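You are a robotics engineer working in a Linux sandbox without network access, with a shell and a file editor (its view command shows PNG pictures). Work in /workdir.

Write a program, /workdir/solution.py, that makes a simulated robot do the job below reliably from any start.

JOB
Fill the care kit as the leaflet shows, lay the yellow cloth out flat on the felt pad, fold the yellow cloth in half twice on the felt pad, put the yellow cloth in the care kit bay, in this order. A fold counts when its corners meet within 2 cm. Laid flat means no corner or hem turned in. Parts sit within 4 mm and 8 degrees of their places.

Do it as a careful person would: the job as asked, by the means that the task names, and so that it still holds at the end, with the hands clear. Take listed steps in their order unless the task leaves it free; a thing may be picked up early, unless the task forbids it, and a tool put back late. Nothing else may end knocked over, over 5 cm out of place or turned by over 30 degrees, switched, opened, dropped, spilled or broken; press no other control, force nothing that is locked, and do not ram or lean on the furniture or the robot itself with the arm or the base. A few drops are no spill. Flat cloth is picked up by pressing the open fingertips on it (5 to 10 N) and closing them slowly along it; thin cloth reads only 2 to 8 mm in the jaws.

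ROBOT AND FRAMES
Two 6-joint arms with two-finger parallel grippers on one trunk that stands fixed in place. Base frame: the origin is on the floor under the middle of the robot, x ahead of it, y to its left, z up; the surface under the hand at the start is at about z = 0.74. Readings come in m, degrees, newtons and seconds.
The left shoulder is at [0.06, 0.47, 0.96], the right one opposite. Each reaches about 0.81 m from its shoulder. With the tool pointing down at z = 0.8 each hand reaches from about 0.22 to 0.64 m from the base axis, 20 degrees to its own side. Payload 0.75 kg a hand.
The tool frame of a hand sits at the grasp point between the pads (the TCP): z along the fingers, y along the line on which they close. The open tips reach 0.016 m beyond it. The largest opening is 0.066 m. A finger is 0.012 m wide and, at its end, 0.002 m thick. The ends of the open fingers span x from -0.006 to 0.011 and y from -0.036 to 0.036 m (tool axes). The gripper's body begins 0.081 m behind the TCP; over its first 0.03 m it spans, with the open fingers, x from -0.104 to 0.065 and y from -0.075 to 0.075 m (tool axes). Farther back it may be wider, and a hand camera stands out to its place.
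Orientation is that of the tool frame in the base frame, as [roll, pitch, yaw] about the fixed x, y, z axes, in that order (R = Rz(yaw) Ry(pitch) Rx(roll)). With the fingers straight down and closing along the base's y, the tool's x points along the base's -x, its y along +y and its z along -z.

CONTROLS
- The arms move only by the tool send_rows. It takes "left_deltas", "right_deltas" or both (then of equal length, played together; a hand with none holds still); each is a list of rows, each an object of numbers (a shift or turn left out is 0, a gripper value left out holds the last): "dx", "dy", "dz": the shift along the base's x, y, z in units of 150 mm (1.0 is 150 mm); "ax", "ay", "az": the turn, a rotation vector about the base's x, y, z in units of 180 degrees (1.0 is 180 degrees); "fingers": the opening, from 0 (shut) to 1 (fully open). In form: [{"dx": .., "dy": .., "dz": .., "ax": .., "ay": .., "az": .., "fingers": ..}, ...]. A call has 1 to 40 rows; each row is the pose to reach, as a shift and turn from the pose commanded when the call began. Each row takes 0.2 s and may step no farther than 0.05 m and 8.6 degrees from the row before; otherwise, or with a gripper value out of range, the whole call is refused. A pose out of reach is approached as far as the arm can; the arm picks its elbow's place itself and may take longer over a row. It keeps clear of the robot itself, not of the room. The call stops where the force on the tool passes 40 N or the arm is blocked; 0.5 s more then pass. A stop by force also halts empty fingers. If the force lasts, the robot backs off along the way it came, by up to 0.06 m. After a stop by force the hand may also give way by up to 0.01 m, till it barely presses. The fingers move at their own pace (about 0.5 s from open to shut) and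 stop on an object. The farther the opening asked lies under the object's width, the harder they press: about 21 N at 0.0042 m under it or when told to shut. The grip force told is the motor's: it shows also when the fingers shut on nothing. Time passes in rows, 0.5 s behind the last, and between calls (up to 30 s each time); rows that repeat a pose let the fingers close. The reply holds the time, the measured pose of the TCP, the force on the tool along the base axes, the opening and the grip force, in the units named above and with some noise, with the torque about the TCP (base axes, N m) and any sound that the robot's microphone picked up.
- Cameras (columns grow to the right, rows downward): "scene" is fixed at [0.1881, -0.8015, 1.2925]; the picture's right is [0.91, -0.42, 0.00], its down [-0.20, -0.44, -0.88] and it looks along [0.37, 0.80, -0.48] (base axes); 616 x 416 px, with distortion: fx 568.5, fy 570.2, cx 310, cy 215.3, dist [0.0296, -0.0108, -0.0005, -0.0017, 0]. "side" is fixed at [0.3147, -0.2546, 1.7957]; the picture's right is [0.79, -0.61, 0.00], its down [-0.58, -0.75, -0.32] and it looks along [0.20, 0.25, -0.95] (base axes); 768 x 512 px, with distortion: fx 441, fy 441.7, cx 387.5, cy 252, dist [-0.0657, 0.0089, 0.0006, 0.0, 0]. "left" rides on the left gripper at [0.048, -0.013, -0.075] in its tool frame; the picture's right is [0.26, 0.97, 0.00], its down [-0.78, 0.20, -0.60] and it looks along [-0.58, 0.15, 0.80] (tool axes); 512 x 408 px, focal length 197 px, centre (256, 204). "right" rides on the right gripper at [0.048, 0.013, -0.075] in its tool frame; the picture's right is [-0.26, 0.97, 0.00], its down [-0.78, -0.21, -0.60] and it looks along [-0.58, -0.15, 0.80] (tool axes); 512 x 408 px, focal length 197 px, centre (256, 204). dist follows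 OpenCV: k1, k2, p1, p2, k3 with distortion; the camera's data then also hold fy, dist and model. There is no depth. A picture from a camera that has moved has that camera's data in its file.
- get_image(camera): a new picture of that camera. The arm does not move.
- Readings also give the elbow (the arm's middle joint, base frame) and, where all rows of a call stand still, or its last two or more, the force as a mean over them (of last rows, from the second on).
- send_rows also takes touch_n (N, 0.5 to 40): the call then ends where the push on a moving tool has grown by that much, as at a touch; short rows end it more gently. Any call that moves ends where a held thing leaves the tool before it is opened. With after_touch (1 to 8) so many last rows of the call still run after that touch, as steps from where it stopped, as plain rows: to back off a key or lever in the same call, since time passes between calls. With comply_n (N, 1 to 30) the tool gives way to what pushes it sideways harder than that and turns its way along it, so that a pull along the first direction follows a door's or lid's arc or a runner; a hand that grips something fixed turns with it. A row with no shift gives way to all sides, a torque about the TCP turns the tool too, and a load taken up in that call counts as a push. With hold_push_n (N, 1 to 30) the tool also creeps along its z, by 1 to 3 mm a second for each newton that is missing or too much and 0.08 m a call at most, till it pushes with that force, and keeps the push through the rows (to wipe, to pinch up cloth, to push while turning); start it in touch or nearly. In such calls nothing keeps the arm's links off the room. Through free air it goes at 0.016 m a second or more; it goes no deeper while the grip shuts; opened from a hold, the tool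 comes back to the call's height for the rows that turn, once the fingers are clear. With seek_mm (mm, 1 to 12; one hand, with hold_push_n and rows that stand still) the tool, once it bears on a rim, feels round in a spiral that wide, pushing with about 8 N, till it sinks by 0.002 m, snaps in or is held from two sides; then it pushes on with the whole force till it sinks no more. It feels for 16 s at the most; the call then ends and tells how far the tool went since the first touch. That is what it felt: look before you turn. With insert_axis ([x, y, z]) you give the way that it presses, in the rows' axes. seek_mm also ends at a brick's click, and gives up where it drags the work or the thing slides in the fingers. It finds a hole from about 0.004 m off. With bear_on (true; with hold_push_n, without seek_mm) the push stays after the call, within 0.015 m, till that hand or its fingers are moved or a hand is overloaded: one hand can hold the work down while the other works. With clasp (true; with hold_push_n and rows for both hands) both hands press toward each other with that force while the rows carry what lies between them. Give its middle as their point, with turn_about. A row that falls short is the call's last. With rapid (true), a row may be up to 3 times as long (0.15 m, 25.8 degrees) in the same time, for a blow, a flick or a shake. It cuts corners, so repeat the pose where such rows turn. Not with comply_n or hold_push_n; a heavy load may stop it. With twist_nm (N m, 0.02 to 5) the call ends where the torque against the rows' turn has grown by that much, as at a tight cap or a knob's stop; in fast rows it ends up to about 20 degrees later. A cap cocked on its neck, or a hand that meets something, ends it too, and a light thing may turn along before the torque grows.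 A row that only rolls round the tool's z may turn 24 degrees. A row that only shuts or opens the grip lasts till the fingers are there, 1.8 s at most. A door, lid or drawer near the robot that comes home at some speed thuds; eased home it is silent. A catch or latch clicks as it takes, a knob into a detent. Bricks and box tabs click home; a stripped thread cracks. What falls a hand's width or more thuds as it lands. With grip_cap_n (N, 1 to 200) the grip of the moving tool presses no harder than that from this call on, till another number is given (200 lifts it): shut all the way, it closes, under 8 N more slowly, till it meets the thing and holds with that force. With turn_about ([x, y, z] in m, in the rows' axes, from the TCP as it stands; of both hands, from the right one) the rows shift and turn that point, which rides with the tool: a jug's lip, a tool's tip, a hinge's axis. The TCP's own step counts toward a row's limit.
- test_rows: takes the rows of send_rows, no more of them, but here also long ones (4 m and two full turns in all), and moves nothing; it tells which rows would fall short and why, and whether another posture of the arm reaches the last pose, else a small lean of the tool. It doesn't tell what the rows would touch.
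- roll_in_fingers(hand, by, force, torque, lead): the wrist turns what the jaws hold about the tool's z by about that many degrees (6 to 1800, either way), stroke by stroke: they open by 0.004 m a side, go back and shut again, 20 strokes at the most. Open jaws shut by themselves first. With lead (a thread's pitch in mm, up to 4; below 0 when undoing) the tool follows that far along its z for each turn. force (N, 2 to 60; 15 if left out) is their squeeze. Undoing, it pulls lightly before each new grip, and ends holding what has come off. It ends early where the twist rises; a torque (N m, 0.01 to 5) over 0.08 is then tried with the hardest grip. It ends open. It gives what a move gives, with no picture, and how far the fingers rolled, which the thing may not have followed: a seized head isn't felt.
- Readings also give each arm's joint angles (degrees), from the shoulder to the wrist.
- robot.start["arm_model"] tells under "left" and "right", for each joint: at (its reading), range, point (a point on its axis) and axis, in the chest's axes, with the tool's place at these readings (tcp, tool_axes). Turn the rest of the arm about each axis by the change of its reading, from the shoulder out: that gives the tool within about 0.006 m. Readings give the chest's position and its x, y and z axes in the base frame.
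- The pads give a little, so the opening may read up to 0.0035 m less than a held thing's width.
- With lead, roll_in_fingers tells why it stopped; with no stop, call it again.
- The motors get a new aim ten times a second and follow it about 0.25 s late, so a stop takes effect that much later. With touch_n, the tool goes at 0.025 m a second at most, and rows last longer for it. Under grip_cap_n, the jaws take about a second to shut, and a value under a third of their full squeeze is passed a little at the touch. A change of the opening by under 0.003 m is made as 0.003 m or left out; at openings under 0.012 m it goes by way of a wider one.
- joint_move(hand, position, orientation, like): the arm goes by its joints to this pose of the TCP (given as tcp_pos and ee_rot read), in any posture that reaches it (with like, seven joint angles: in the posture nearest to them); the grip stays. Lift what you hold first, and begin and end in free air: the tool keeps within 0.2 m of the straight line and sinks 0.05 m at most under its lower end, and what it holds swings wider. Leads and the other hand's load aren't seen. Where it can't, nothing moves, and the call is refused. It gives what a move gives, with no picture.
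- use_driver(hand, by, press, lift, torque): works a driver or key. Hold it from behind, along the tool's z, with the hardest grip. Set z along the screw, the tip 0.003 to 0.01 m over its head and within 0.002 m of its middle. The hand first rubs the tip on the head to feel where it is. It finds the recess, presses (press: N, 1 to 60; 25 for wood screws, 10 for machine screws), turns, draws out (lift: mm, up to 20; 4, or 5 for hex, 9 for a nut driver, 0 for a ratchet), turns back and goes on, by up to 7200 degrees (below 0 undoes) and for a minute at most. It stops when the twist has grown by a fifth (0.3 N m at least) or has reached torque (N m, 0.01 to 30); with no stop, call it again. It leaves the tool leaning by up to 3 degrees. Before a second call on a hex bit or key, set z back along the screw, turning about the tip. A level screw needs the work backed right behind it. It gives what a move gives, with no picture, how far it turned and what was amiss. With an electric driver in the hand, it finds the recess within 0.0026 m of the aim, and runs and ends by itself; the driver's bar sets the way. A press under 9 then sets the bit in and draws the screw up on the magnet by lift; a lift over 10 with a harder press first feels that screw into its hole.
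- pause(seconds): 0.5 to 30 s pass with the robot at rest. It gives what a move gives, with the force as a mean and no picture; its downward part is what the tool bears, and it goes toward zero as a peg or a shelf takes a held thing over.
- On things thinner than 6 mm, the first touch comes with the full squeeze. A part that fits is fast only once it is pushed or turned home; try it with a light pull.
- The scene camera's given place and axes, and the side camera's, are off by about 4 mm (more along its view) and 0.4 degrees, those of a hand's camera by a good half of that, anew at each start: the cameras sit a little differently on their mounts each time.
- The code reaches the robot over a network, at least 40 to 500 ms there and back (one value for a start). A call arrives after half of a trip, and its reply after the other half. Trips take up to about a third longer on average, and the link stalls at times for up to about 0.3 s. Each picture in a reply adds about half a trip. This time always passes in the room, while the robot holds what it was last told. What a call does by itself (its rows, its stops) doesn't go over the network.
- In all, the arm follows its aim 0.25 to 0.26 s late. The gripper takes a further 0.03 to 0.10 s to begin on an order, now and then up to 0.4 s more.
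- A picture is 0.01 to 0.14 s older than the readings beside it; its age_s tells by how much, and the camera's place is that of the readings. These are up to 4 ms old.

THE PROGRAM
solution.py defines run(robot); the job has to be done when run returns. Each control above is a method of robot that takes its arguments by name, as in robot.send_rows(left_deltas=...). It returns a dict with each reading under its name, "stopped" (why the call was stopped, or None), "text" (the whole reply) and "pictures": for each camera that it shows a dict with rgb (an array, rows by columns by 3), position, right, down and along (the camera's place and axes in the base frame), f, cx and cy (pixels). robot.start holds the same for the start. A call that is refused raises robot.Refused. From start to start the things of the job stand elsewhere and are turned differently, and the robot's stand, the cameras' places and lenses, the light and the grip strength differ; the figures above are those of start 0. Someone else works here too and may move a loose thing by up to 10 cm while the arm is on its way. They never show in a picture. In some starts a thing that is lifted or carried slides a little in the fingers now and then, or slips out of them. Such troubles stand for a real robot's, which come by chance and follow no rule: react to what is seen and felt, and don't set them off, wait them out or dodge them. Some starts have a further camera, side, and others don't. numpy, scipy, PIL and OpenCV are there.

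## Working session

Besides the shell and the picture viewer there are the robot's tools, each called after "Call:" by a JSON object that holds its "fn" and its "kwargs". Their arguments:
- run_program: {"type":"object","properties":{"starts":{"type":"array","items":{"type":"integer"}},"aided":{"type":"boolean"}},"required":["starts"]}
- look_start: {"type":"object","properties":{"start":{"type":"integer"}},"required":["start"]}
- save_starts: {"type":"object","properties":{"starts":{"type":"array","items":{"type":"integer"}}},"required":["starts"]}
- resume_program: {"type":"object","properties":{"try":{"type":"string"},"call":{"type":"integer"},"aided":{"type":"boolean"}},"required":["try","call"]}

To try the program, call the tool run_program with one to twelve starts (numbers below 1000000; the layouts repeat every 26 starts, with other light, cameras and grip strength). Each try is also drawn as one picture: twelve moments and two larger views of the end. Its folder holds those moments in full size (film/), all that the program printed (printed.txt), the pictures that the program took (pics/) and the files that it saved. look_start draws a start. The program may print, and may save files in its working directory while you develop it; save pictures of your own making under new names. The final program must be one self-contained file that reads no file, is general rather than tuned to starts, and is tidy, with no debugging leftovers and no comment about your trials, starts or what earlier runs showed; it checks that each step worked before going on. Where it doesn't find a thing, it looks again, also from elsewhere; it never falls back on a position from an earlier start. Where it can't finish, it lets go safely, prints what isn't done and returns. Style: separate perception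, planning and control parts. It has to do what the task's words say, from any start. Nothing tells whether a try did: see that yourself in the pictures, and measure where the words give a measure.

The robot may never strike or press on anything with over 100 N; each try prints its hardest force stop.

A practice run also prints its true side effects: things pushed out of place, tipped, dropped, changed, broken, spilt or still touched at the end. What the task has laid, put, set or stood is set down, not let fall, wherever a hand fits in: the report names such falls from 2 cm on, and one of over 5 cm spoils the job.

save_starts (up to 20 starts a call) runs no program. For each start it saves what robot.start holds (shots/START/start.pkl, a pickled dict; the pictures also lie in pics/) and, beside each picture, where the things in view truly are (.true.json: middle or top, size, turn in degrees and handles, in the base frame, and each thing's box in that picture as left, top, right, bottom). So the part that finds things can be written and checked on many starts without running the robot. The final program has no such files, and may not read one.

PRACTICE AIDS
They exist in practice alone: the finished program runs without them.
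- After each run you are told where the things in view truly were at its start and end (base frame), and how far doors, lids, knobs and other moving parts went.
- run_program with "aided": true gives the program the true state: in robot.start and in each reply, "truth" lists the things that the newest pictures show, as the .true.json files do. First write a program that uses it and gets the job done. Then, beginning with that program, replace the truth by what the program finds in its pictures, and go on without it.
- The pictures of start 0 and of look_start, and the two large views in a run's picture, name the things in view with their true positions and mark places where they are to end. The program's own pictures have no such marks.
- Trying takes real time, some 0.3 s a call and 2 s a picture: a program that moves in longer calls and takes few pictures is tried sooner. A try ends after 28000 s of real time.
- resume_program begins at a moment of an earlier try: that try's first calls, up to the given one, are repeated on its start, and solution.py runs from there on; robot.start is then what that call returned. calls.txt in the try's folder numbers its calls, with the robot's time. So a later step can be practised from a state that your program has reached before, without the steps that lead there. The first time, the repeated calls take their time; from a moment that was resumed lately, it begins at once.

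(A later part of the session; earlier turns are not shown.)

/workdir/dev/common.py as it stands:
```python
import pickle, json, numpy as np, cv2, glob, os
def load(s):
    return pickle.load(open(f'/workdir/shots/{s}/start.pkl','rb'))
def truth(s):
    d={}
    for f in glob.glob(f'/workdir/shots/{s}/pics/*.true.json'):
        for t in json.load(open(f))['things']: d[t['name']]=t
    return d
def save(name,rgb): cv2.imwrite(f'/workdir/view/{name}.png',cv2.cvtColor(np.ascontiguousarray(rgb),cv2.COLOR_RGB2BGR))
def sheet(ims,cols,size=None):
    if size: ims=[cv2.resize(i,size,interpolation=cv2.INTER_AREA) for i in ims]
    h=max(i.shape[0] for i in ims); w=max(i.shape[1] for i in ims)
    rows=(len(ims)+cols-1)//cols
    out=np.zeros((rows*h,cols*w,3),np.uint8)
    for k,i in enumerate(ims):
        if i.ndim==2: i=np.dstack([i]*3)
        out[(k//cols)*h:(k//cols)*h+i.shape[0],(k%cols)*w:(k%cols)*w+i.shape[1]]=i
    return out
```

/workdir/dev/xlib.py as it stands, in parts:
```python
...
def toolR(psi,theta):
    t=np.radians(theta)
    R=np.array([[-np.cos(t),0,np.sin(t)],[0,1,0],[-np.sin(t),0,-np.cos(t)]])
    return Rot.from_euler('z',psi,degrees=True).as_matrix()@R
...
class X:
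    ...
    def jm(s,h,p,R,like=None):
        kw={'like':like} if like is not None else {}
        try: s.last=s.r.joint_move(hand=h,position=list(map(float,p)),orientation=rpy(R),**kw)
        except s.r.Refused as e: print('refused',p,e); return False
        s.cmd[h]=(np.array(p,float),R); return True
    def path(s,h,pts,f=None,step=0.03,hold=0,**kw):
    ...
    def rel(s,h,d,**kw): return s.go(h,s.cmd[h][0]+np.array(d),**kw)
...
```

View /workdir/view/a.png

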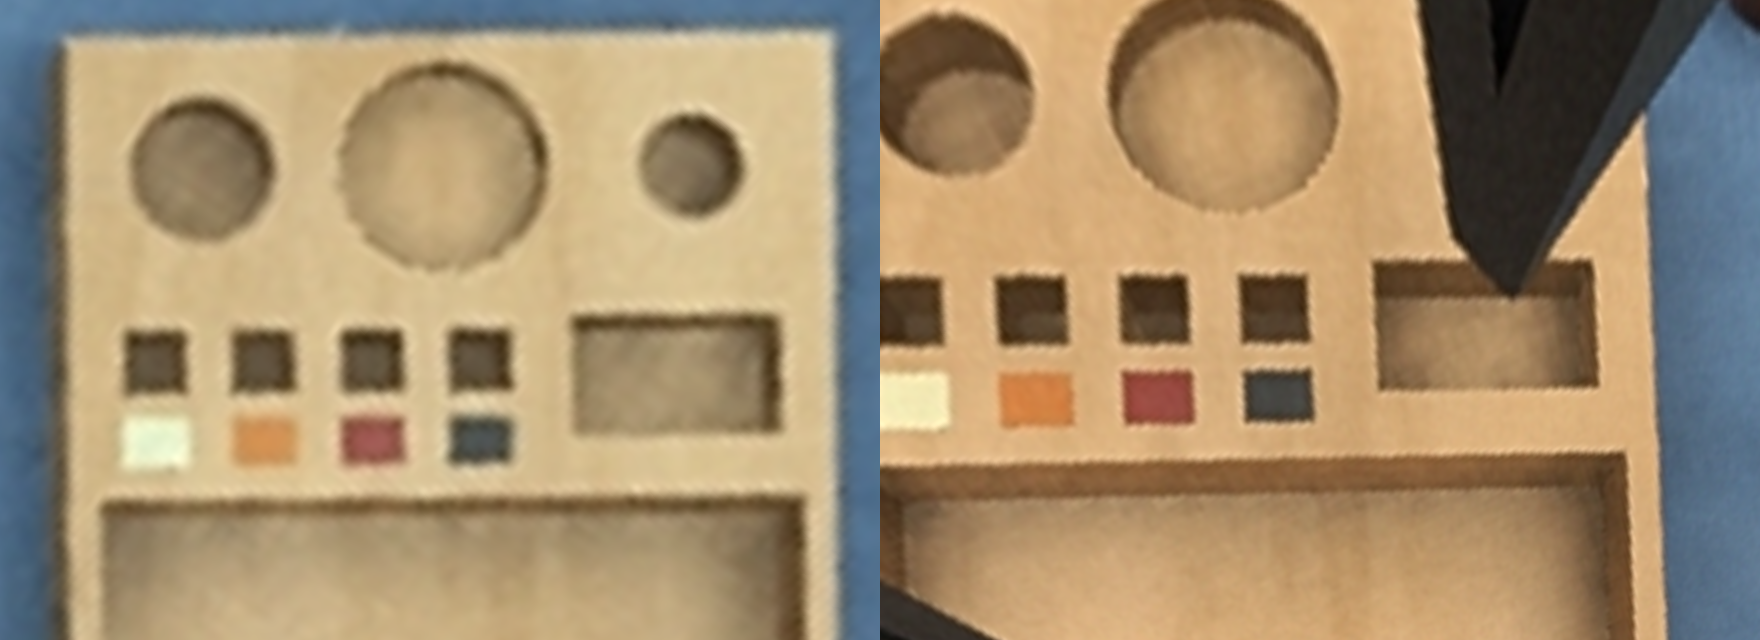

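```bash
cd /workdir/dev; cat > t2.py <<'E'
from common import *
from scipy.spatial.transform import Rotation as Rot
from scipy.optimize import least_squares
import sys
H=.026
PAR=dict(L=.3,W=.192,bu=.117,bv=.062,br=.018,tu=.117,tv=.002,tr=.0265,du=.117,dv=-.06,dr=.013,su=.0685,sv=.0736,sp=.027,ss=.016,wu=.0485,wl=.012,ww=.016,cu=.0652,cv=-.0567,cl=.03,cw=.052,bayu=-.054,bayl=.174,bayw=.174)
def rect(cu,cv,l,w,n):
    P=[];N=[]
    for ax in(0,1):
        for s in(-1,1):
            m=max(2,int(n*(PAR_W(l,w,ax))))
            t=(np.arange(m)+.5)/m-.5
            t=t*(1-.003/(w if ax==0 else l))
            if ax==0: P+= [np.c_[np.full(m,cu+s*l/2),cv+t*w]]; N+=[np.tile([s,0],(m,1))]
            else: P+=[np.c_[cu+t*l,np.full(m,cv+s*w/2)]]; N+=[np.tile([0,s],(m,1))]
    return np.vstack(P),np.vstack(N).astype(float)
def PAR_W(l,w,ax): return 1
def circ(cu,cv,r,n):
    a=np.arange(n)*2*np.pi/n; N=np.c_[np.cos(a),np.sin(a)]; return [cu,cv]+r*N,N
def model(p):
    out=[]
    lum=[.5,.4,.1]
    P,N=rect(0,0,p['L'],p['W'],40); out.append((P,-N,[1,0,-.3]))
    P,N=rect(p['bayu'],0,p['bayl'],p['bayw'],24); out.append((P,N,lum))
    P,N=rect(p['cu'],p['cv'],p['cl'],p['cw'],10); out.append((P,N,lum))
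    for k in 'btd': out.append((*circ(p[k+'u'],p[k+'v'],p[k+'r'],32),lum))
    for i,w in enumerate([[0,-.5,-.5],[0,.3,.7],[0,.8,.2],[.7,.3,0]]):
        out.append((*rect(p['su'],p['sv']-i*p['sp'],p['ss'],p['ss'],4),lum))
        out.append((*rect(p['wu'],p['sv']-i*p['sp'],p['wl'],p['ww'],4),w))
    P=np.vstack([o[0] for o in out]); N=np.vstack([o[1] for o in out]); Wt=np.vstack([np.tile(o[2],(len(o[0]),1)) for o in out])
    return np.c_[P,np.full(len(P),H)],np.c_[N,0*N[:,0]],Wt
def proj(P,R,C,p):
    Q=(P-C)@R; z=np.maximum(Q[...,2],1e-3)
    return np.stack([Q[...,0]/z*p['f']+p['cx'],Q[...,1]/z*p['f']+p['cy']],-1),Q[...,2]
def samp(im,uv):
    sh=uv.shape[:-1]; uv=uv.reshape(-1,2).astype(np.float32); n=len(uv); m=-n%1000
    uv=np.vstack([uv,np.zeros((m,2),np.float32)]).reshape(-1,1000,2)
    o=cv2.remap(im,uv,None,cv2.INTER_LINEAR,borderMode=cv2.BORDER_REPLICATE)
    return o.reshape(n+m,-1)[:n].reshape(*sh,-1)
def fmask(rgb):
    d=(cv2.GaussianBlur(rgb,(0,0),1).max(2)<52).astype(np.uint8)
    n,l=cv2.connectedComponents(d); keep=set(l[-3,:])|set(l[250:,0])|set(l[150:,-1]); keep.discard(0)
    return cv2.dilate(np.isin(l,list(keep)).astype(np.uint8),np.ones((9,9)))
def geom(P,N,R,C,p):
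    uv,z=proj(P,R,C,p); T=np.cross(N,[0,0,1.])
    t=proj(P+T*1e-4,R,C,p)[0]-uv; t/=np.linalg.norm(t,axis=-1,keepdims=True)+1e-12
    n=np.stack([-t[...,1],t[...,0]],-1); s=np.sign(((proj(P+N*1e-4,R,C,p)[0]-uv)*n).sum(-1,keepdims=True))
    ok=(z>.02)&(uv[...,0]>3)&(uv[...,0]<508)&(uv[...,1]>3)&(uv[...,1]<404)
    return uv,n*s,t,ok
def cem(p,R,C,M,mask,rng):
    P,N,W=[m[::2] for m in M]; im=p['rgb'].astype(np.float32)
    mu=np.zeros(6); cov=np.diag(np.array([.05,.05,.04,.012,.012,.015])**2)
    for it in range(14):
        sg=max(1.,5*.8**it); b=cv2.GaussianBlur(im,(0,0),sg)
        x=rng.multivariate_normal(mu,cov,600)
        Rs=Rot.from_rotvec(x[:,:3]).as_matrix()@R
        uv,n,t,ok=geom(P[None],N[None],Rs,(C+x[:,3:])[:,None],p)
        g=((samp(b,uv+n*sg)-samp(b,uv-n*sg))*W).sum(-1)
        ok&=samp(mask,uv)[...,0]==0
        sc=(np.tanh(g/25)*ok).sum(1)
        e=x[np.argsort(-sc)[:50]]; mu=e.mean(0); cov=.7*np.cov(e.T)+.3*cov
    return Rot.from_rotvec(mu[:3]).as_matrix()@R,C+mu[3:]
def measure(p,R,C,M,mask,rad):
    P,N,W=M; uv,n,t,ok=geom(P,N,R,C,p); ok&=samp(mask,uv)[...,0]==0
    s=np.arange(-rad-1,rad+1.01,.5); im=p['rgb'].astype(np.float32)
    pr=sum(samp(im,uv[:,None]+s[None,:,None]*n[:,None]+k*t[:,None]) for k in(-1,0,1))/3
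    pr=(pr*W[:,None]).sum(-1); g=pr[:,3:]-pr[:,:-3]; sm=(s[3:]+s[:-3])/2
    i=np.argmax(g[:,1:-1]*np.exp(-.5*(sm[1:-1]/rad)**2),1)+1; k=np.arange(len(P))
    a,b,c=g[k,i-1],g[k,i],g[k,i+1]; off=sm[i]+.25*(a-c)/np.minimum(a-2*b+c,-1e-6)
    ok&=(b>10)&(b>=a)&(b>=c)
    return uv+off[:,None]*n,n,ok
def refine(p,R,C,M,mask):
    for rad in(5,3,2,2):
        q,n,ok=measure(p,R,C,M,mask,rad)
        f=lambda x:((proj(M[0][ok],Rot.from_rotvec(x[:3]).as_matrix()@R,C+x[3:],p)[0]-q[ok])*n[ok]).sum(1)
        r=least_squares(f,np.zeros(6),loss='cauchy',f_scale=rad*.2,x_scale=[1,1,1,.2,.2,.2]); R=Rot.from_rotvec(r.x[:3]).as_matrix()@R; C=C+r.x[3:]
    return R,C,(q,n,ok),r.fun
if __name__=='__main__':
    L=pickle.load(open('../runs/005_start5/log.pkl','rb'))
    Rt=Rot.from_euler('z',-3,degrees=True).as_matrix(); O=np.array([.518,-.095,.74])
    M=model(PAR); rng=np.random.default_rng(0); V=[]; ims=[]
    for e in L:
        p=e['pics'][e['tag']]; R0=Rt.T@np.array([p['right'],p['down'],p['along']]).T; C0=Rt.T@(p['position']-O)
        mask=fmask(p['rgb']); best=None
        for k in range(3):
            R,C=cem(p,R0,C0,M,mask,rng); R,C,m,res=refine(p,R,C,M,mask)
            sc=(abs(res)<.5).sum()
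            if best is None or sc>best[0]: best=(sc,R,C,m,res)
        sc,R,C,m,res=best
        tcp=np.array(e['read'][e['tag']+'_tcp_pos']); dR=Rt@R@R0.T@Rt.T
        print(sc,len(res),np.median(abs(res)).round(2),'dC',((Rt@(C-C0))*1000).round(1),'dR',np.degrees(Rot.from_matrix(dR).as_rotvec()).round(2),'dTCP',((Rt@C+O+dR@(tcp-p['position'])-tcp)*1000).round(1),e['read'][e['tag']+'_joint angles'])
        V.append((p,R,C,m)); im=p['rgb'].copy()
        for u in proj(M[0],R,C,p)[0][m[2]]: cv2.circle(im,tuple(int(round(a)) for a in u),0,(0,255,0),-1)
        ims.append(im)
    save('a',sheet(ims[:8],4))
    keys=[k for k in PAR if k not in('L','W')]
    def f(x):
        par=dict(PAR); par.update({k:PAR[k]+x[i] for i,k in enumerate(keys)}); P=model(par)[0]; out=[]
        for j,(p,R,C,(q,n,ok)) in enumerate(V):
            y=x[len(keys)+6*j:][:6]
            out.append(((proj(P[ok],Rot.from_rotvec(y[:3]).as_matrix()@R,C+y[3:],p)[0]-q[ok])*n[ok]).sum(1))
        return np.concatenate(out)
    r=least_squares(f,np.zeros(len(keys)+6*len(V)),loss='cauchy',f_scale=.3,x_scale='jac')
    print({k:round((PAR[k]+r.x[i])*1000,2) for i,k in enumerate(keys)},np.median(abs(r.fun)))
    pickle.dump([(R,C) for p,R,C,m in V],open('v5.pkl','wb'))
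E
time python3 t2.py
```

```text
397 450 0.21 dC [ 3.8  3.2 -6.9] dR [-2.32 -1.56 -2.38] dTCP [ 5.1 -1.9 -4.9] [46.3, 34.9, 0.0, 51.3, 0.2, 95.1, 46.2]
305 357 0.2 dC [ 3.   3.2 -6.9] dR [-2.48 -1.45 -1.85] dTCP [ 4.4 -1.7 -5. ] [42.4, 45.4, 0.0, 48.0, 0.2, 88.2, 42.7]
284 312 0.22 dC [ 4.7  3.4 -5.9] dR [-2.03 -1.32 -1.34] dTCP [ 5.8 -0.4 -4. ] [42.7, 47.1, 0.0, 56.0, -7.0, 70.7, 44.7]
289 312 0.21 dC [ 3.9  5.  -4.9] dR [-1.75 -0.81 -1.15] dTCP [ 4.9  1.8 -4.2] [38.8, 49.6, 0.0, 54.0, -7.2, 59.6, 22.0]
255 302 0.23 dC [ 7.   5.6 -1.8] dR [-0.6  -1.49 -0.63] dTCP [7.5 4.4 0.6] [43.7, 50.3, 0.0, 64.7, -40.7, 42.5, 69.1]
216 248 0.21 dC [ 1.7  8.1 -4.8] dR [-0.87  0.73  0.78] dTCP [ 0.7  8.6 -6.4] [34.9, 47.5, 0.0, 76.1, 9.5, 19.2, -12.8]
239 300 0.26 dC [ 5.4 14.9  0.3] dR [ 1.89 -1.35  2.53] dTCP [ 5.7 18.7  2.1] [47.3, 51.7, 0.0, 76.3, 94.0, -39.4, -66.6]
272 310 0.19 dC [ 6.3  0.9 -1.9] dR [-1.37 -2.58 -2.13] dTCP [ 5.8 -1.9  1.9] [48.8, 56.7, 0.0, 36.1, -29.4, 88.0, 89.7]
258 316 0.21 dC [-0.6  4.3 -3.4] dR [-2.71  0.52 -0.78] dTCP [-0.3  1.3 -6.7] [33.9, 47.5, 0.0, 52.8, 17.2, 71.9, -60.2]
288 333 0.2 dC [ -4.4   1.2 -14.2] dR [-3.53  0.38 -2.66] dTCP [ -4.2  -5.7 -15.5] [39.2, 64.5, 0.0, 15.5, 0.2, 101.4, -0.8]
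397 450 0.22 dC [ 1.5  5.3 -5.5] dR [-2.55 -1.01 -1.19] dTCP [ 3.2  1.  -5.5] [37.7, 25.1, 0.0, 88.3, 0.2, 68.2, -2.2]
407 433 0.21 dC [ 3.6  7.3 -4.9] dR [-1.15  0.23 -0.08] dTCP [ 3.5  6.4 -6. ] [42.3, 4.6, 0.0, 124.5, -3.4, 22.6, 5.0]
313 369 0.19 dC [ 3.1  3.2 -7. ] dR [-2.39 -1.46 -1.87] dTCP [ 4.5 -1.5 -5.2] [42.5, 45.4, 0.0, 48.0, 0.0, 87.8, 42.0]
212 237 0.17 dC [ 3.6 -6.8 15.1] dR [-3.01 -1.22  0.84] dTCP [ 4.1 -7.1 16.2] [-130.2, -102.1, 0.0, 12.6, 148.6, 68.2, 55.5]
{'bu': np.float64(116.48), 'bv': np.float64(62.17), 'br': np.float64(17.99), 'tu': np.float64(116.42), 'tv': np.float64(1.91), 'tr': np.float64(26.11), 'du': np.float64(116.51), 'dv': np.float64(-60.23), 'dr': np.float64(12.9), 'su': np.float64(68.41), 'sv': np.float64(74.28), 'sp': np.float64(27.14), 'ss': np.float64(15.65), 'wu': np.float64(48.49), 'wl': np.float64(12.25), 'ww': np.float64(16.09), 'cu': np.float64(64.4), 'cv': np.float64(-56.24), 'cl': np.float64(30.18), 'cw': np.float64(52.19), 'bayu': np.float64(-53.8), 'bayl': np.float64(175.84), 'bayw': np.float64(176.27)} 0.09253447308568541
real	0m59.956s
user	0m59.064s
sys	0m6.276s
```

```bash
cd /workdir/dev; cat > t3.py <<'E'
from common import *
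from scipy.spatial.transform import Rotation as Rot
from scipy.optimize import least_squares
np.set_printoptions(precision=2,suppress=True,linewidth=150)
L=pickle.load(open('../runs/005_start5/log.pkl','rb'))[:13]; V=pickle.load(open('v5.pkl','rb'))[:13]
am=load(5)['arm_model']['right']; J=[0,1,3,4,5,6]
def fk(q):
    R=np.eye(3); t=np.zeros(3); ax=[]; pt=[]
    for j,a in zip(J,q):
        w=np.array(am['axis'][j]); w/=np.linalg.norm(w); p=np.array(am['point'][j])+[0,0,.96]
        ax.append(R@w); pt.append(R@p+t)
        r=Rot.from_rotvec(w*np.radians(a-am['at'][j])).as_matrix(); t=R@(p-r@p)+t; R=R@r
    return R@np.array(am['tool_axes']).T, R@(np.array(am['tcp'])+[0,0,.96])+t,np.array(ax),np.array(pt)
D=[]
for e,(R,C) in zip(L,V):
    q=np.array(e['read']['right_joint angles'])[J]; Rf,pf,ax,pt=fk(q)
    p=e['pics']['right']; Rr=np.array([p['right'],p['down'],p['along']]).T
    Rm=Rot.from_euler('xyz',e['read']['right_ee_rot'],degrees=True).as_matrix()
    print((pf-e['read']['right_tcp_pos'])*1000,np.degrees(Rot.from_matrix(Rf@Rm.T).as_rotvec()),Rm.T@(p['position']-e['read']['right_tcp_pos'])*1000,Rot.from_matrix(Rm.T@Rr).as_euler('xyz',degrees=True))
    coms=[(pt[1]+pt[2])/2,(pt[2]+pt[4])/2,(pt[4]+pf)/2]; ms=[.8,.75,.6]
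    tau=np.array([sum(m*9.81*ax[j]@np.cross(c-pt[j],[0,0,-1]) for m,c,k in zip(ms,coms,[1,2,4]) if k>=j) for j in range(6)])
    D.append((q,Rf,pf,Rr,p['position'],R,C/1.004,tau))
def res(x,mode,show=False):
    Rt=Rot.from_euler('z',-3+x[0],degrees=True).as_matrix(); O=np.array([.518,-.095,.74])+np.r_[x[1:3],0]/1000; out=[]
    for q,Rf,pf,Rr,Cr,R,C,tau in D:
        dq=x[3:9]+(x[15:21]*tau if mode&1 else 0)+(x[21:27]*np.tanh(tau/.05) if mode&2 else 0)
        R2,p2,_,_=fk(q+dq); dR=R2@Rf.T
        Rp=dR@Rr@Rot.from_rotvec(np.radians(x[9:12])).as_matrix(); Cp=p2+dR@(Cr-pf)+R2@x[12:15]/1000
        r=np.r_[(Rt@C+O-Cp)*1000,np.degrees(Rot.from_matrix(Rt@R@Rp.T).as_rotvec())]
        if show: print(r,tau)
        out.append(r*[1,1,1,5,5,5])
    return np.concatenate(out+[x[:3]/[.3,.4,.4],x[3:9]/3,x[9:12]/.25,x[12:15]/2.2,x[15:]/2])
for mode in(0,1,3):
    r=least_squares(res,np.zeros(27),args=(mode,)); print(mode,r.cost,r.x); res(r.x,mode,True)
E
python3 t3.py
```

```text
[ 0.01 -0.13  0.53] [-0.   -0.01 -0.04] [ 48.71  12.72 -76.15] [-36.62  -0.13 104.83]
[-0.12  0.26 -0.15] [-0.04  0.06  0.03] [ 48.3   12.68 -76.11] [-36.63  -0.08 104.72]
[-0.1  -0.43 -0.51] [-0.08  0.13 -0.06] [ 48.35  12.64 -76.13] [-36.67  -0.09 104.74]
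[ 0.3  -0.23  0.06] [ 0.04  0.   -0.05] [ 47.99  12.67 -76.27] [-36.63  -0.04 104.78]
[-0.03 -0.88 -0.65] [-0.06  0.03 -0.09] [ 48.18  12.19 -76.12] [-36.71  -0.05 104.69]
[ 0.47 -0.2   0.66] [ 0.07 -0.07 -0.14] [ 47.65  13.05 -76.23] [-36.6   -0.05 104.8 ]
[-0.25  0.63 -0.16] [ 0.07  0.06 -0.03] [ 47.33  12.31 -76.31] [-36.48  -0.13 104.67]
[ 0.1  -0.15  0.17] [-0.04  0.03 -0.06] [ 47.59  12.31 -76.13] [-36.72  -0.05 104.75]
[-0.01 -0.   -0.5 ] [-0.11  0.04  0.03] [ 47.3   13.23 -75.65] [-36.52   0.03 104.79]
[ 0.16  0.03 -0.13] [-0.02  0.04 -0.01] [ 48.24  13.03 -77.48] [-36.71   0.01 104.81]
[0.02 0.38 0.29] [ 0.07 -0.02 -0.02] [ 49.16  13.3  -74.81] [-36.41  -0.08 104.78]
[0.28 0.13 0.06] [0.02 0.   0.04] [ 48.08  13.03 -76.2 ] [-36.56   0.02 104.75]
[-0.37  0.1  -0.08] [-0.   -0.06  0.04] [ 48.5   12.27 -75.83] [-36.61  -0.16 104.84]
0 94.64094750731999 [ 0.07  0.03  0.01  0.67  0.99 -1.46 -2.91  1.51  2.61  0.17  0.29  0.21 -2.35  1.3   5.05  0.    0.    0.    0.    0.    0.    0.    0.    0.
  0.    0.    0.  ]
[ 0.37 -0.52  0.05  0.05 -0.13 -0.11] [ 0.    6.64  2.85 -0.   -0.01  0.  ]
[ 0.12 -0.05  0.8  -0.01 -0.19  0.04] [ 0.    7.23  2.85 -0.   -0.02  0.  ]
[ 0.5  -0.03  1.11 -0.05 -0.07  0.14] [0.   7.33 2.86 0.07 0.06 0.  ]
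[ 0.4   0.39  1.17  0.01 -0.17  0.17] [0.   7.54 2.96 0.06 0.17 0.  ]
[-0.13  0.36  1.4   0.07  0.15  0.23] [0.   7.48 2.87 0.24 0.13 0.  ]
[ 0.39 -0.39  0.98  0.21 -0.03  0.26] [ 0.    7.23  2.75 -0.03  0.35  0.  ]
[-0.03 -0.14  0.86 -0.03 -0.11 -0.07] [0.   7.28 2.6  0.29 0.2  0.  ]
[ 0.23  1.37  1.57 -0.1   0.18 -0.04] [ 0.    7.73  2.86  0.29 -0.01  0.  ]
[2.14 0.27 1.66 0.31 0.15 0.09] [ 0.    7.4   2.91 -0.16  0.07  0.  ]
[-2.76 -2.67 -7.43 -0.87  1.21 -0.11] [ 0.    7.9   2.81 -0.   -0.01  0.  ]
[-1.16  1.36 -0.75 -0.01 -0.38 -0.26] [ 0.    5.73  2.62 -0.   -0.02  0.  ]
[-0.43  0.02 -2.25  0.1   0.01 -0.28] [0.   3.94 2.51 0.01 0.28 0.  ]
[ 0.15 -0.04  0.59  0.06 -0.21  0.03] [ 0.    7.24  2.85  0.   -0.01  0.  ]
1 88.9108035346833 [ 0.07  0.1   0.07  0.68  0.43  1.22 -2.94  1.67  2.64  0.19  0.3   0.23 -2.43  1.25  5.28 -0.    0.08 -1.   -0.1  -0.92  0.    0.    0.    0.
  0.    0.    0.  ]
[ 0.49 -0.41 -0.54  0.05 -0.14 -0.1 ] [ 0.    6.64  2.85 -0.   -0.01  0.  ]
[ 0.18 -0.03  0.68  0.03 -0.24  0.06] [ 0.    7.23  2.85 -0.   -0.02  0.  ]
[ 0.28 -0.2   1.04 -0.06 -0.06  0.15] [0.   7.33 2.86 0.07 0.06 0.  ]
[-0.3  -0.19  0.75 -0.11 -0.03  0.16] [0.   7.54 2.96 0.06 0.17 0.  ]
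[-0.65  0.02  1.29  0.03  0.23  0.22] [0.   7.48 2.87 0.24 0.13 0.  ]
[-0.1  -0.84  1.23  0.12  0.08  0.25] [ 0.    7.23  2.75 -0.03  0.35  0.  ]
[ 0.23  0.26  1.89  0.08 -0.18 -0.12] [0.   7.28 2.6  0.29 0.2  0.  ]
[ 0.21  1.56  1.75 -0.06  0.19  0.04] [ 0.    7.73  2.86  0.29 -0.01  0.  ]
[ 1.89 -0.19  1.39  0.3   0.17  0.06] [ 0.    7.4   2.91 -0.16  0.07  0.  ]
[-2.51 -2.56 -6.85 -0.76  1.08 -0.09] [ 0.    7.9   2.81 -0.   -0.01  0.  ]
[-0.6   1.78 -0.94  0.11 -0.53 -0.25] [ 0.    5.73  2.62 -0.   -0.02  0.  ]
[ 0.02  0.4  -2.66  0.    0.09 -0.31] [0.   3.94 2.51 0.01 0.28 0.  ]
[ 0.19 -0.03  0.45  0.1  -0.25  0.05] [ 0.    7.24  2.85  0.   -0.01  0.  ]
3 88.15868617550717 [ 0.09  0.1   0.06  0.68  0.32  0.66 -2.95  1.68  2.62  0.2   0.32  0.24 -2.39  1.3   5.25  0.    0.08 -0.9   0.5  -0.37  0.    0.    0.14  0.29
 -0.14 -0.14  0.  ]
[ 0.54 -0.41 -0.53  0.06 -0.17 -0.09] [ 0.    6.64  2.85 -0.   -0.01  0.  ]
[ 0.24  0.    0.67  0.04 -0.27  0.07] [ 0.    7.23  2.85 -0.   -0.02  0.  ]
[ 0.04 -0.18  1.1  -0.07  0.05  0.12] [0.   7.33 2.86 0.07 0.06 0.  ]
[-0.43 -0.05  0.82 -0.07  0.03  0.13] [0.   7.54 2.96 0.06 0.17 0.  ]
[-0.66 -0.09  1.29 -0.01  0.24  0.17] [0.   7.48 2.87 0.24 0.13 0.  ]
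[ 0.08 -0.8   1.23  0.12  0.01  0.26] [ 0.    7.23  2.75 -0.03  0.35  0.  ]
[ 0.18  0.23  1.81  0.06 -0.17 -0.09] [0.   7.28 2.6  0.29 0.2  0.  ]
[ 0.25  1.54  1.78 -0.06  0.16  0.05] [ 0.    7.73  2.86  0.29 -0.01  0.  ]
[ 1.84 -0.25  1.45  0.24  0.19  0.09] [ 0.    7.4   2.91 -0.16  0.07  0.  ]
[-2.43 -2.5  -6.92 -0.75  1.04 -0.09] [ 0.    7.9   2.81 -0.   -0.01  0.  ]
[-0.53  1.78 -1.03  0.12 -0.56 -0.25] [ 0.    5.73  2.62 -0.   -0.02  0.  ]
[-0.    0.33 -2.71  0.02  0.09 -0.33] [0.   3.94 2.51 0.01 0.28 0.  ]
[ 0.24 -0.    0.44  0.11 -0.27  0.05] [ 0.    7.24  2.85  0.   -0.01  0.  ]
```

```bash
cd /workdir; cat > solution.py <<'E'
import sys; sys.path.insert(0,'/workdir/dev')
from xlib import *
def run(robot):
    x=X(robot); h='right'; rec=[]
    def r(tag):
        l=x.last; rec.append((tag,x.cmd[h],{k:v for k,v in l.items() if k not in('pictures','truth')}))
        print(tag,l['clock'],((np.array(l[h+'_tcp_pos'])-x.cmd[h][0])*1000).round(1),((np.array(l[h+'_tcp_pos'])-p0)*1000).round(1),l[h+'_ee_rot'],l[h+'_contact_force'],l[h+'_joint angles'])
    x.jm('left',[0.35,0.47,1.02],toolR(0,0))
    p0=np.array([0.58,-0.095,0.85])
    x.jm(h,p0,toolR(0,40)); r('jm')
    for i in range(3): x.last=robot.pause(seconds=0.5); r('pause')
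    for ax in range(3):
        for s in [1]*8+[-1]*12+[1]*4:
            d=np.zeros(3); d[ax]=s*0.001*(2 if ax==2 else 1)
            x.rel(h,d); r('xyz'[ax]+str(s))
    for dz in(-0.02,0.02,-0.01,-0.01,0.02):
        x.rel(h,[0,0,dz],step=0.004); r('slow z')
        x.last=robot.pause(seconds=0.5); r('pause')
    pickle.dump(rec,open('rec.pkl','wb'))
E
```

```text
(no output)
```

Call:
{"fn": "run_program", "kwargs": {"starts": [5]}}

```text
start 5: the program ran to its end; ended at 76 s after 87 calls; force stops 0; side effects: none; picture: runs/006_start5/film.png
truly, at the start (base frame, m): care kit tray middle [0.518, -0.095, 0.753], turned -93.0 degrees; small oil bottle middle [0.682, -0.248, 0.783], turned -70.0 degrees; beeswax tin middle [0.628, -0.343, 0.752], turned -80.0 degrees; round wax dauber middle [0.541, -0.276, 0.776], turned -91.0 degrees; cork rubbing block middle [0.523, -0.351, 0.756], turned -86.0 degrees; cream filler stick middle [0.42, -0.332, 0.774], turned -96.0 degrees; orange filler stick middle [0.466, -0.286, 0.774], turned -96.0 degrees; red filler stick middle [0.461, -0.336, 0.774], turned -96.0 degrees; black filler stick middle [0.425, -0.282, 0.774], turned -96.0 degrees; yellow cloth middle [0.54, 0.24, 0.763], its own corners [[0.505, 0.229, 0.744], [0.56, 0.159, 0.744], [0.48, 0.21, 0.769], [0.612, 0.332, 0.748]], 20% lying open; felt pad top [0.555, 0.215, 0.743], turned -90.0 degrees; care kit bay top [0.464, -0.092, 0.746], turned -93.0 degrees; wax stick block middle [0.443, -0.309, 0.749], turned -96.0 degrees
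truly, at the end (base frame, m): care kit tray middle [0.518, -0.095, 0.753], turned -93.0 degrees; small oil bottle middle [0.682, -0.248, 0.783], turned -70.0 degrees; beeswax tin middle [0.628, -0.343, 0.752], turned -80.0 degrees; round wax dauber middle [0.541, -0.276, 0.776], turned -91.0 degrees; cork rubbing block middle [0.523, -0.351, 0.756], turned -86.0 degrees; cream filler stick middle [0.42, -0.332, 0.774], turned -96.0 degrees; orange filler stick middle [0.466, -0.286, 0.774], turned -96.0 degrees; red filler stick middle [0.461, -0.336, 0.774], turned -96.0 degrees; black filler stick middle [0.425, -0.282, 0.774], turned -96.0 degrees; yellow cloth middle [0.54, 0.24, 0.763], its own corners [[0.505, 0.229, 0.744], [0.56, 0.159, 0.744], [0.48, 0.21, 0.769], [0.612, 0.332, 0.748]], 20% lying open; felt pad top [0.555, 0.215, 0.743], turned -90.0 degrees; care kit bay top [0.464, -0.092, 0.746], turned -93.0 degrees; wax stick block middle [0.443, -0.309, 0.749], turned -96.0 degrees; leaflet middle [0.844, 0.111, 0.873], turned -91.0 degrees
66.3]
z-1 56.5 [ -1.9  -3.6 -12.6] [ -1.9  -3.6 -12.6] [-179.1, 38.8, -179.7] [6.0, 5.1, 1.1] [43.6, 49.3, 0.0, 63.8, -39.0, 44.3, 66.6]
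z-1 57.3 [ -1.5  -3.3 -10.5] [ -1.5  -3.3 -12.5] [-179.3, 39.0, -179.8] [3.9, 5.6, 2.2] [43.6, 49.3, 0.0, 63.8, -39.2, 44.2, 66.8]
z-1 58.1 [-1.4 -3.3 -8.4] [ -1.4  -3.3 -12.4] [-179.4, 39.0, -179.8] [0.6, 0.2, 3.2] [43.6, 49.3, 0.0, 63.8, -39.3, 44.1, 66.9]
z-1 58.9 [-1.1 -3.1 -6.8] [ -1.1  -3.1 -12.8] [-179.5, 39.1, -179.9] [-1.2, -0.6, 3.9] [43.6, 49.4, 0.0, 63.8, -39.4, 43.9, 67.1]
z-1 59.6 [-0.8 -2.7 -5.4] [ -0.8  -2.7 -13.4] [-179.7, 39.3, 179.9] [2.7, 3.3, 3.8] [43.6, 49.4, 0.0, 63.9, -39.7, 43.6, 67.6]
z1 60.4 [-1.  -2.7 -7.7] [ -1.   -2.7 -13.7] [-179.7, 39.3, 179.9] [0.3, 0.0, 2.1] [43.6, 49.4, 0.0, 64.0, -39.7, 43.6, 67.6]
z1 61.2 [-1.3 -2.7 -9.9] [ -1.3  -2.7 -13.9] [-179.5, 39.2, -179.9] [-1.5, -1.7, 1.0] [43.6, 49.4, 0.0, 64.0, -39.6, 43.7, 67.3]
z1 62.1 [ -1.7  -3.  -12.3] [ -1.7  -3.  -14.3] [-179.4, 39.1, -179.8] [1.0, -0.1, -0.6] [43.6, 49.4, 0.0, 64.0, -39.5, 43.8, 67.2]
z1 62.9 [ -2.6  -3.7 -15.1] [ -2.6  -3.7 -15.1] [-179.1, 38.8, -179.6] [-1.9, -1.4, -0.4] [43.6, 49.4, 0.0, 64.0, -39.3, 44.1, 66.9]
slow z 64.7 [-0.9 -2.2 -6.7] [ -0.9  -2.2 -26.7] [-179.7, 39.2, -180.0] [0.4, 1.0, 4.2] [43.6, 50.7, 0.0, 64.0, -40.6, 42.6, 68.7]
pause 65.7 [-1.1 -2.3 -7. ] [ -1.1  -2.3 -27. ] [-179.6, 39.2, 180.0] [0.6, 0.6, 3.8] [43.6, 50.7, 0.0, 64.1, -40.6, 42.6, 68.7]
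slow z 67.5 [ -5.1  -5.8 -29.7] [ -5.1  -5.8 -29.7] [-177.9, 37.8, -178.8] [3.1, 1.4, -5.4] [43.6, 50.7, 0.0, 64.1, -39.2, 44.1, 66.8]
pause 68.5 [ -5.2  -5.7 -28.9] [ -5.2  -5.7 -28.9] [-177.9, 37.8, -178.9] [3.9, 2.1, -6.0] [43.6, 50.7, 0.0, 64.0, -39.2, 44.1, 66.8]
slow z 69.7 [ -3.3  -4.3 -17.5] [ -3.3  -4.3 -27.5] [-178.7, 38.5, -179.4] [7.3, 7.8, -1.7] [43.6, 50.7, 0.0, 64.0, -39.8, 43.5, 67.7]
pause 70.8 [ -3.3  -4.3 -17.5] [ -3.3  -4.3 -27.5] [-178.6, 38.5, -179.4] [7.4, 6.3, -1.4] [43.6, 50.6, 0.0, 64.1, -39.8, 43.5, 67.7]
slow z 71.9 [-1.6 -2.8 -7.1] [ -1.6  -2.8 -27.1] [-179.6, 39.2, -180.0] [2.8, 2.8, 2.9] [43.6, 50.7, 0.0, 64.2, -40.6, 42.6, 68.8]
pause 73.0 [-1.8 -2.9 -7.4] [ -1.8  -2.9 -27.4] [-179.6, 39.1, 180.0] [0.8, 0.7, 3.0] [43.6, 50.7, 0.0, 64.3, -40.6, 42.6, 68.8]
slow z 74.8 [ -5.7  -6.1 -30. ] [ -5.7  -6.1 -30. ] [-177.8, 37.7, -178.7] [2.0, 1.3, -5.9] [43.6, 50.6, 0.0, 64.3, -39.3, 44.0, 66.8]
pause 75.8 [ -5.4  -5.9 -29.3] [ -5.4  -5.9 -29.3] [-177.8, 37.7, -178.8] [1.4, 1.7, -5.9] [43.6, 50.6, 0.0, 64.2, -39.2, 44.1, 66.8]
```

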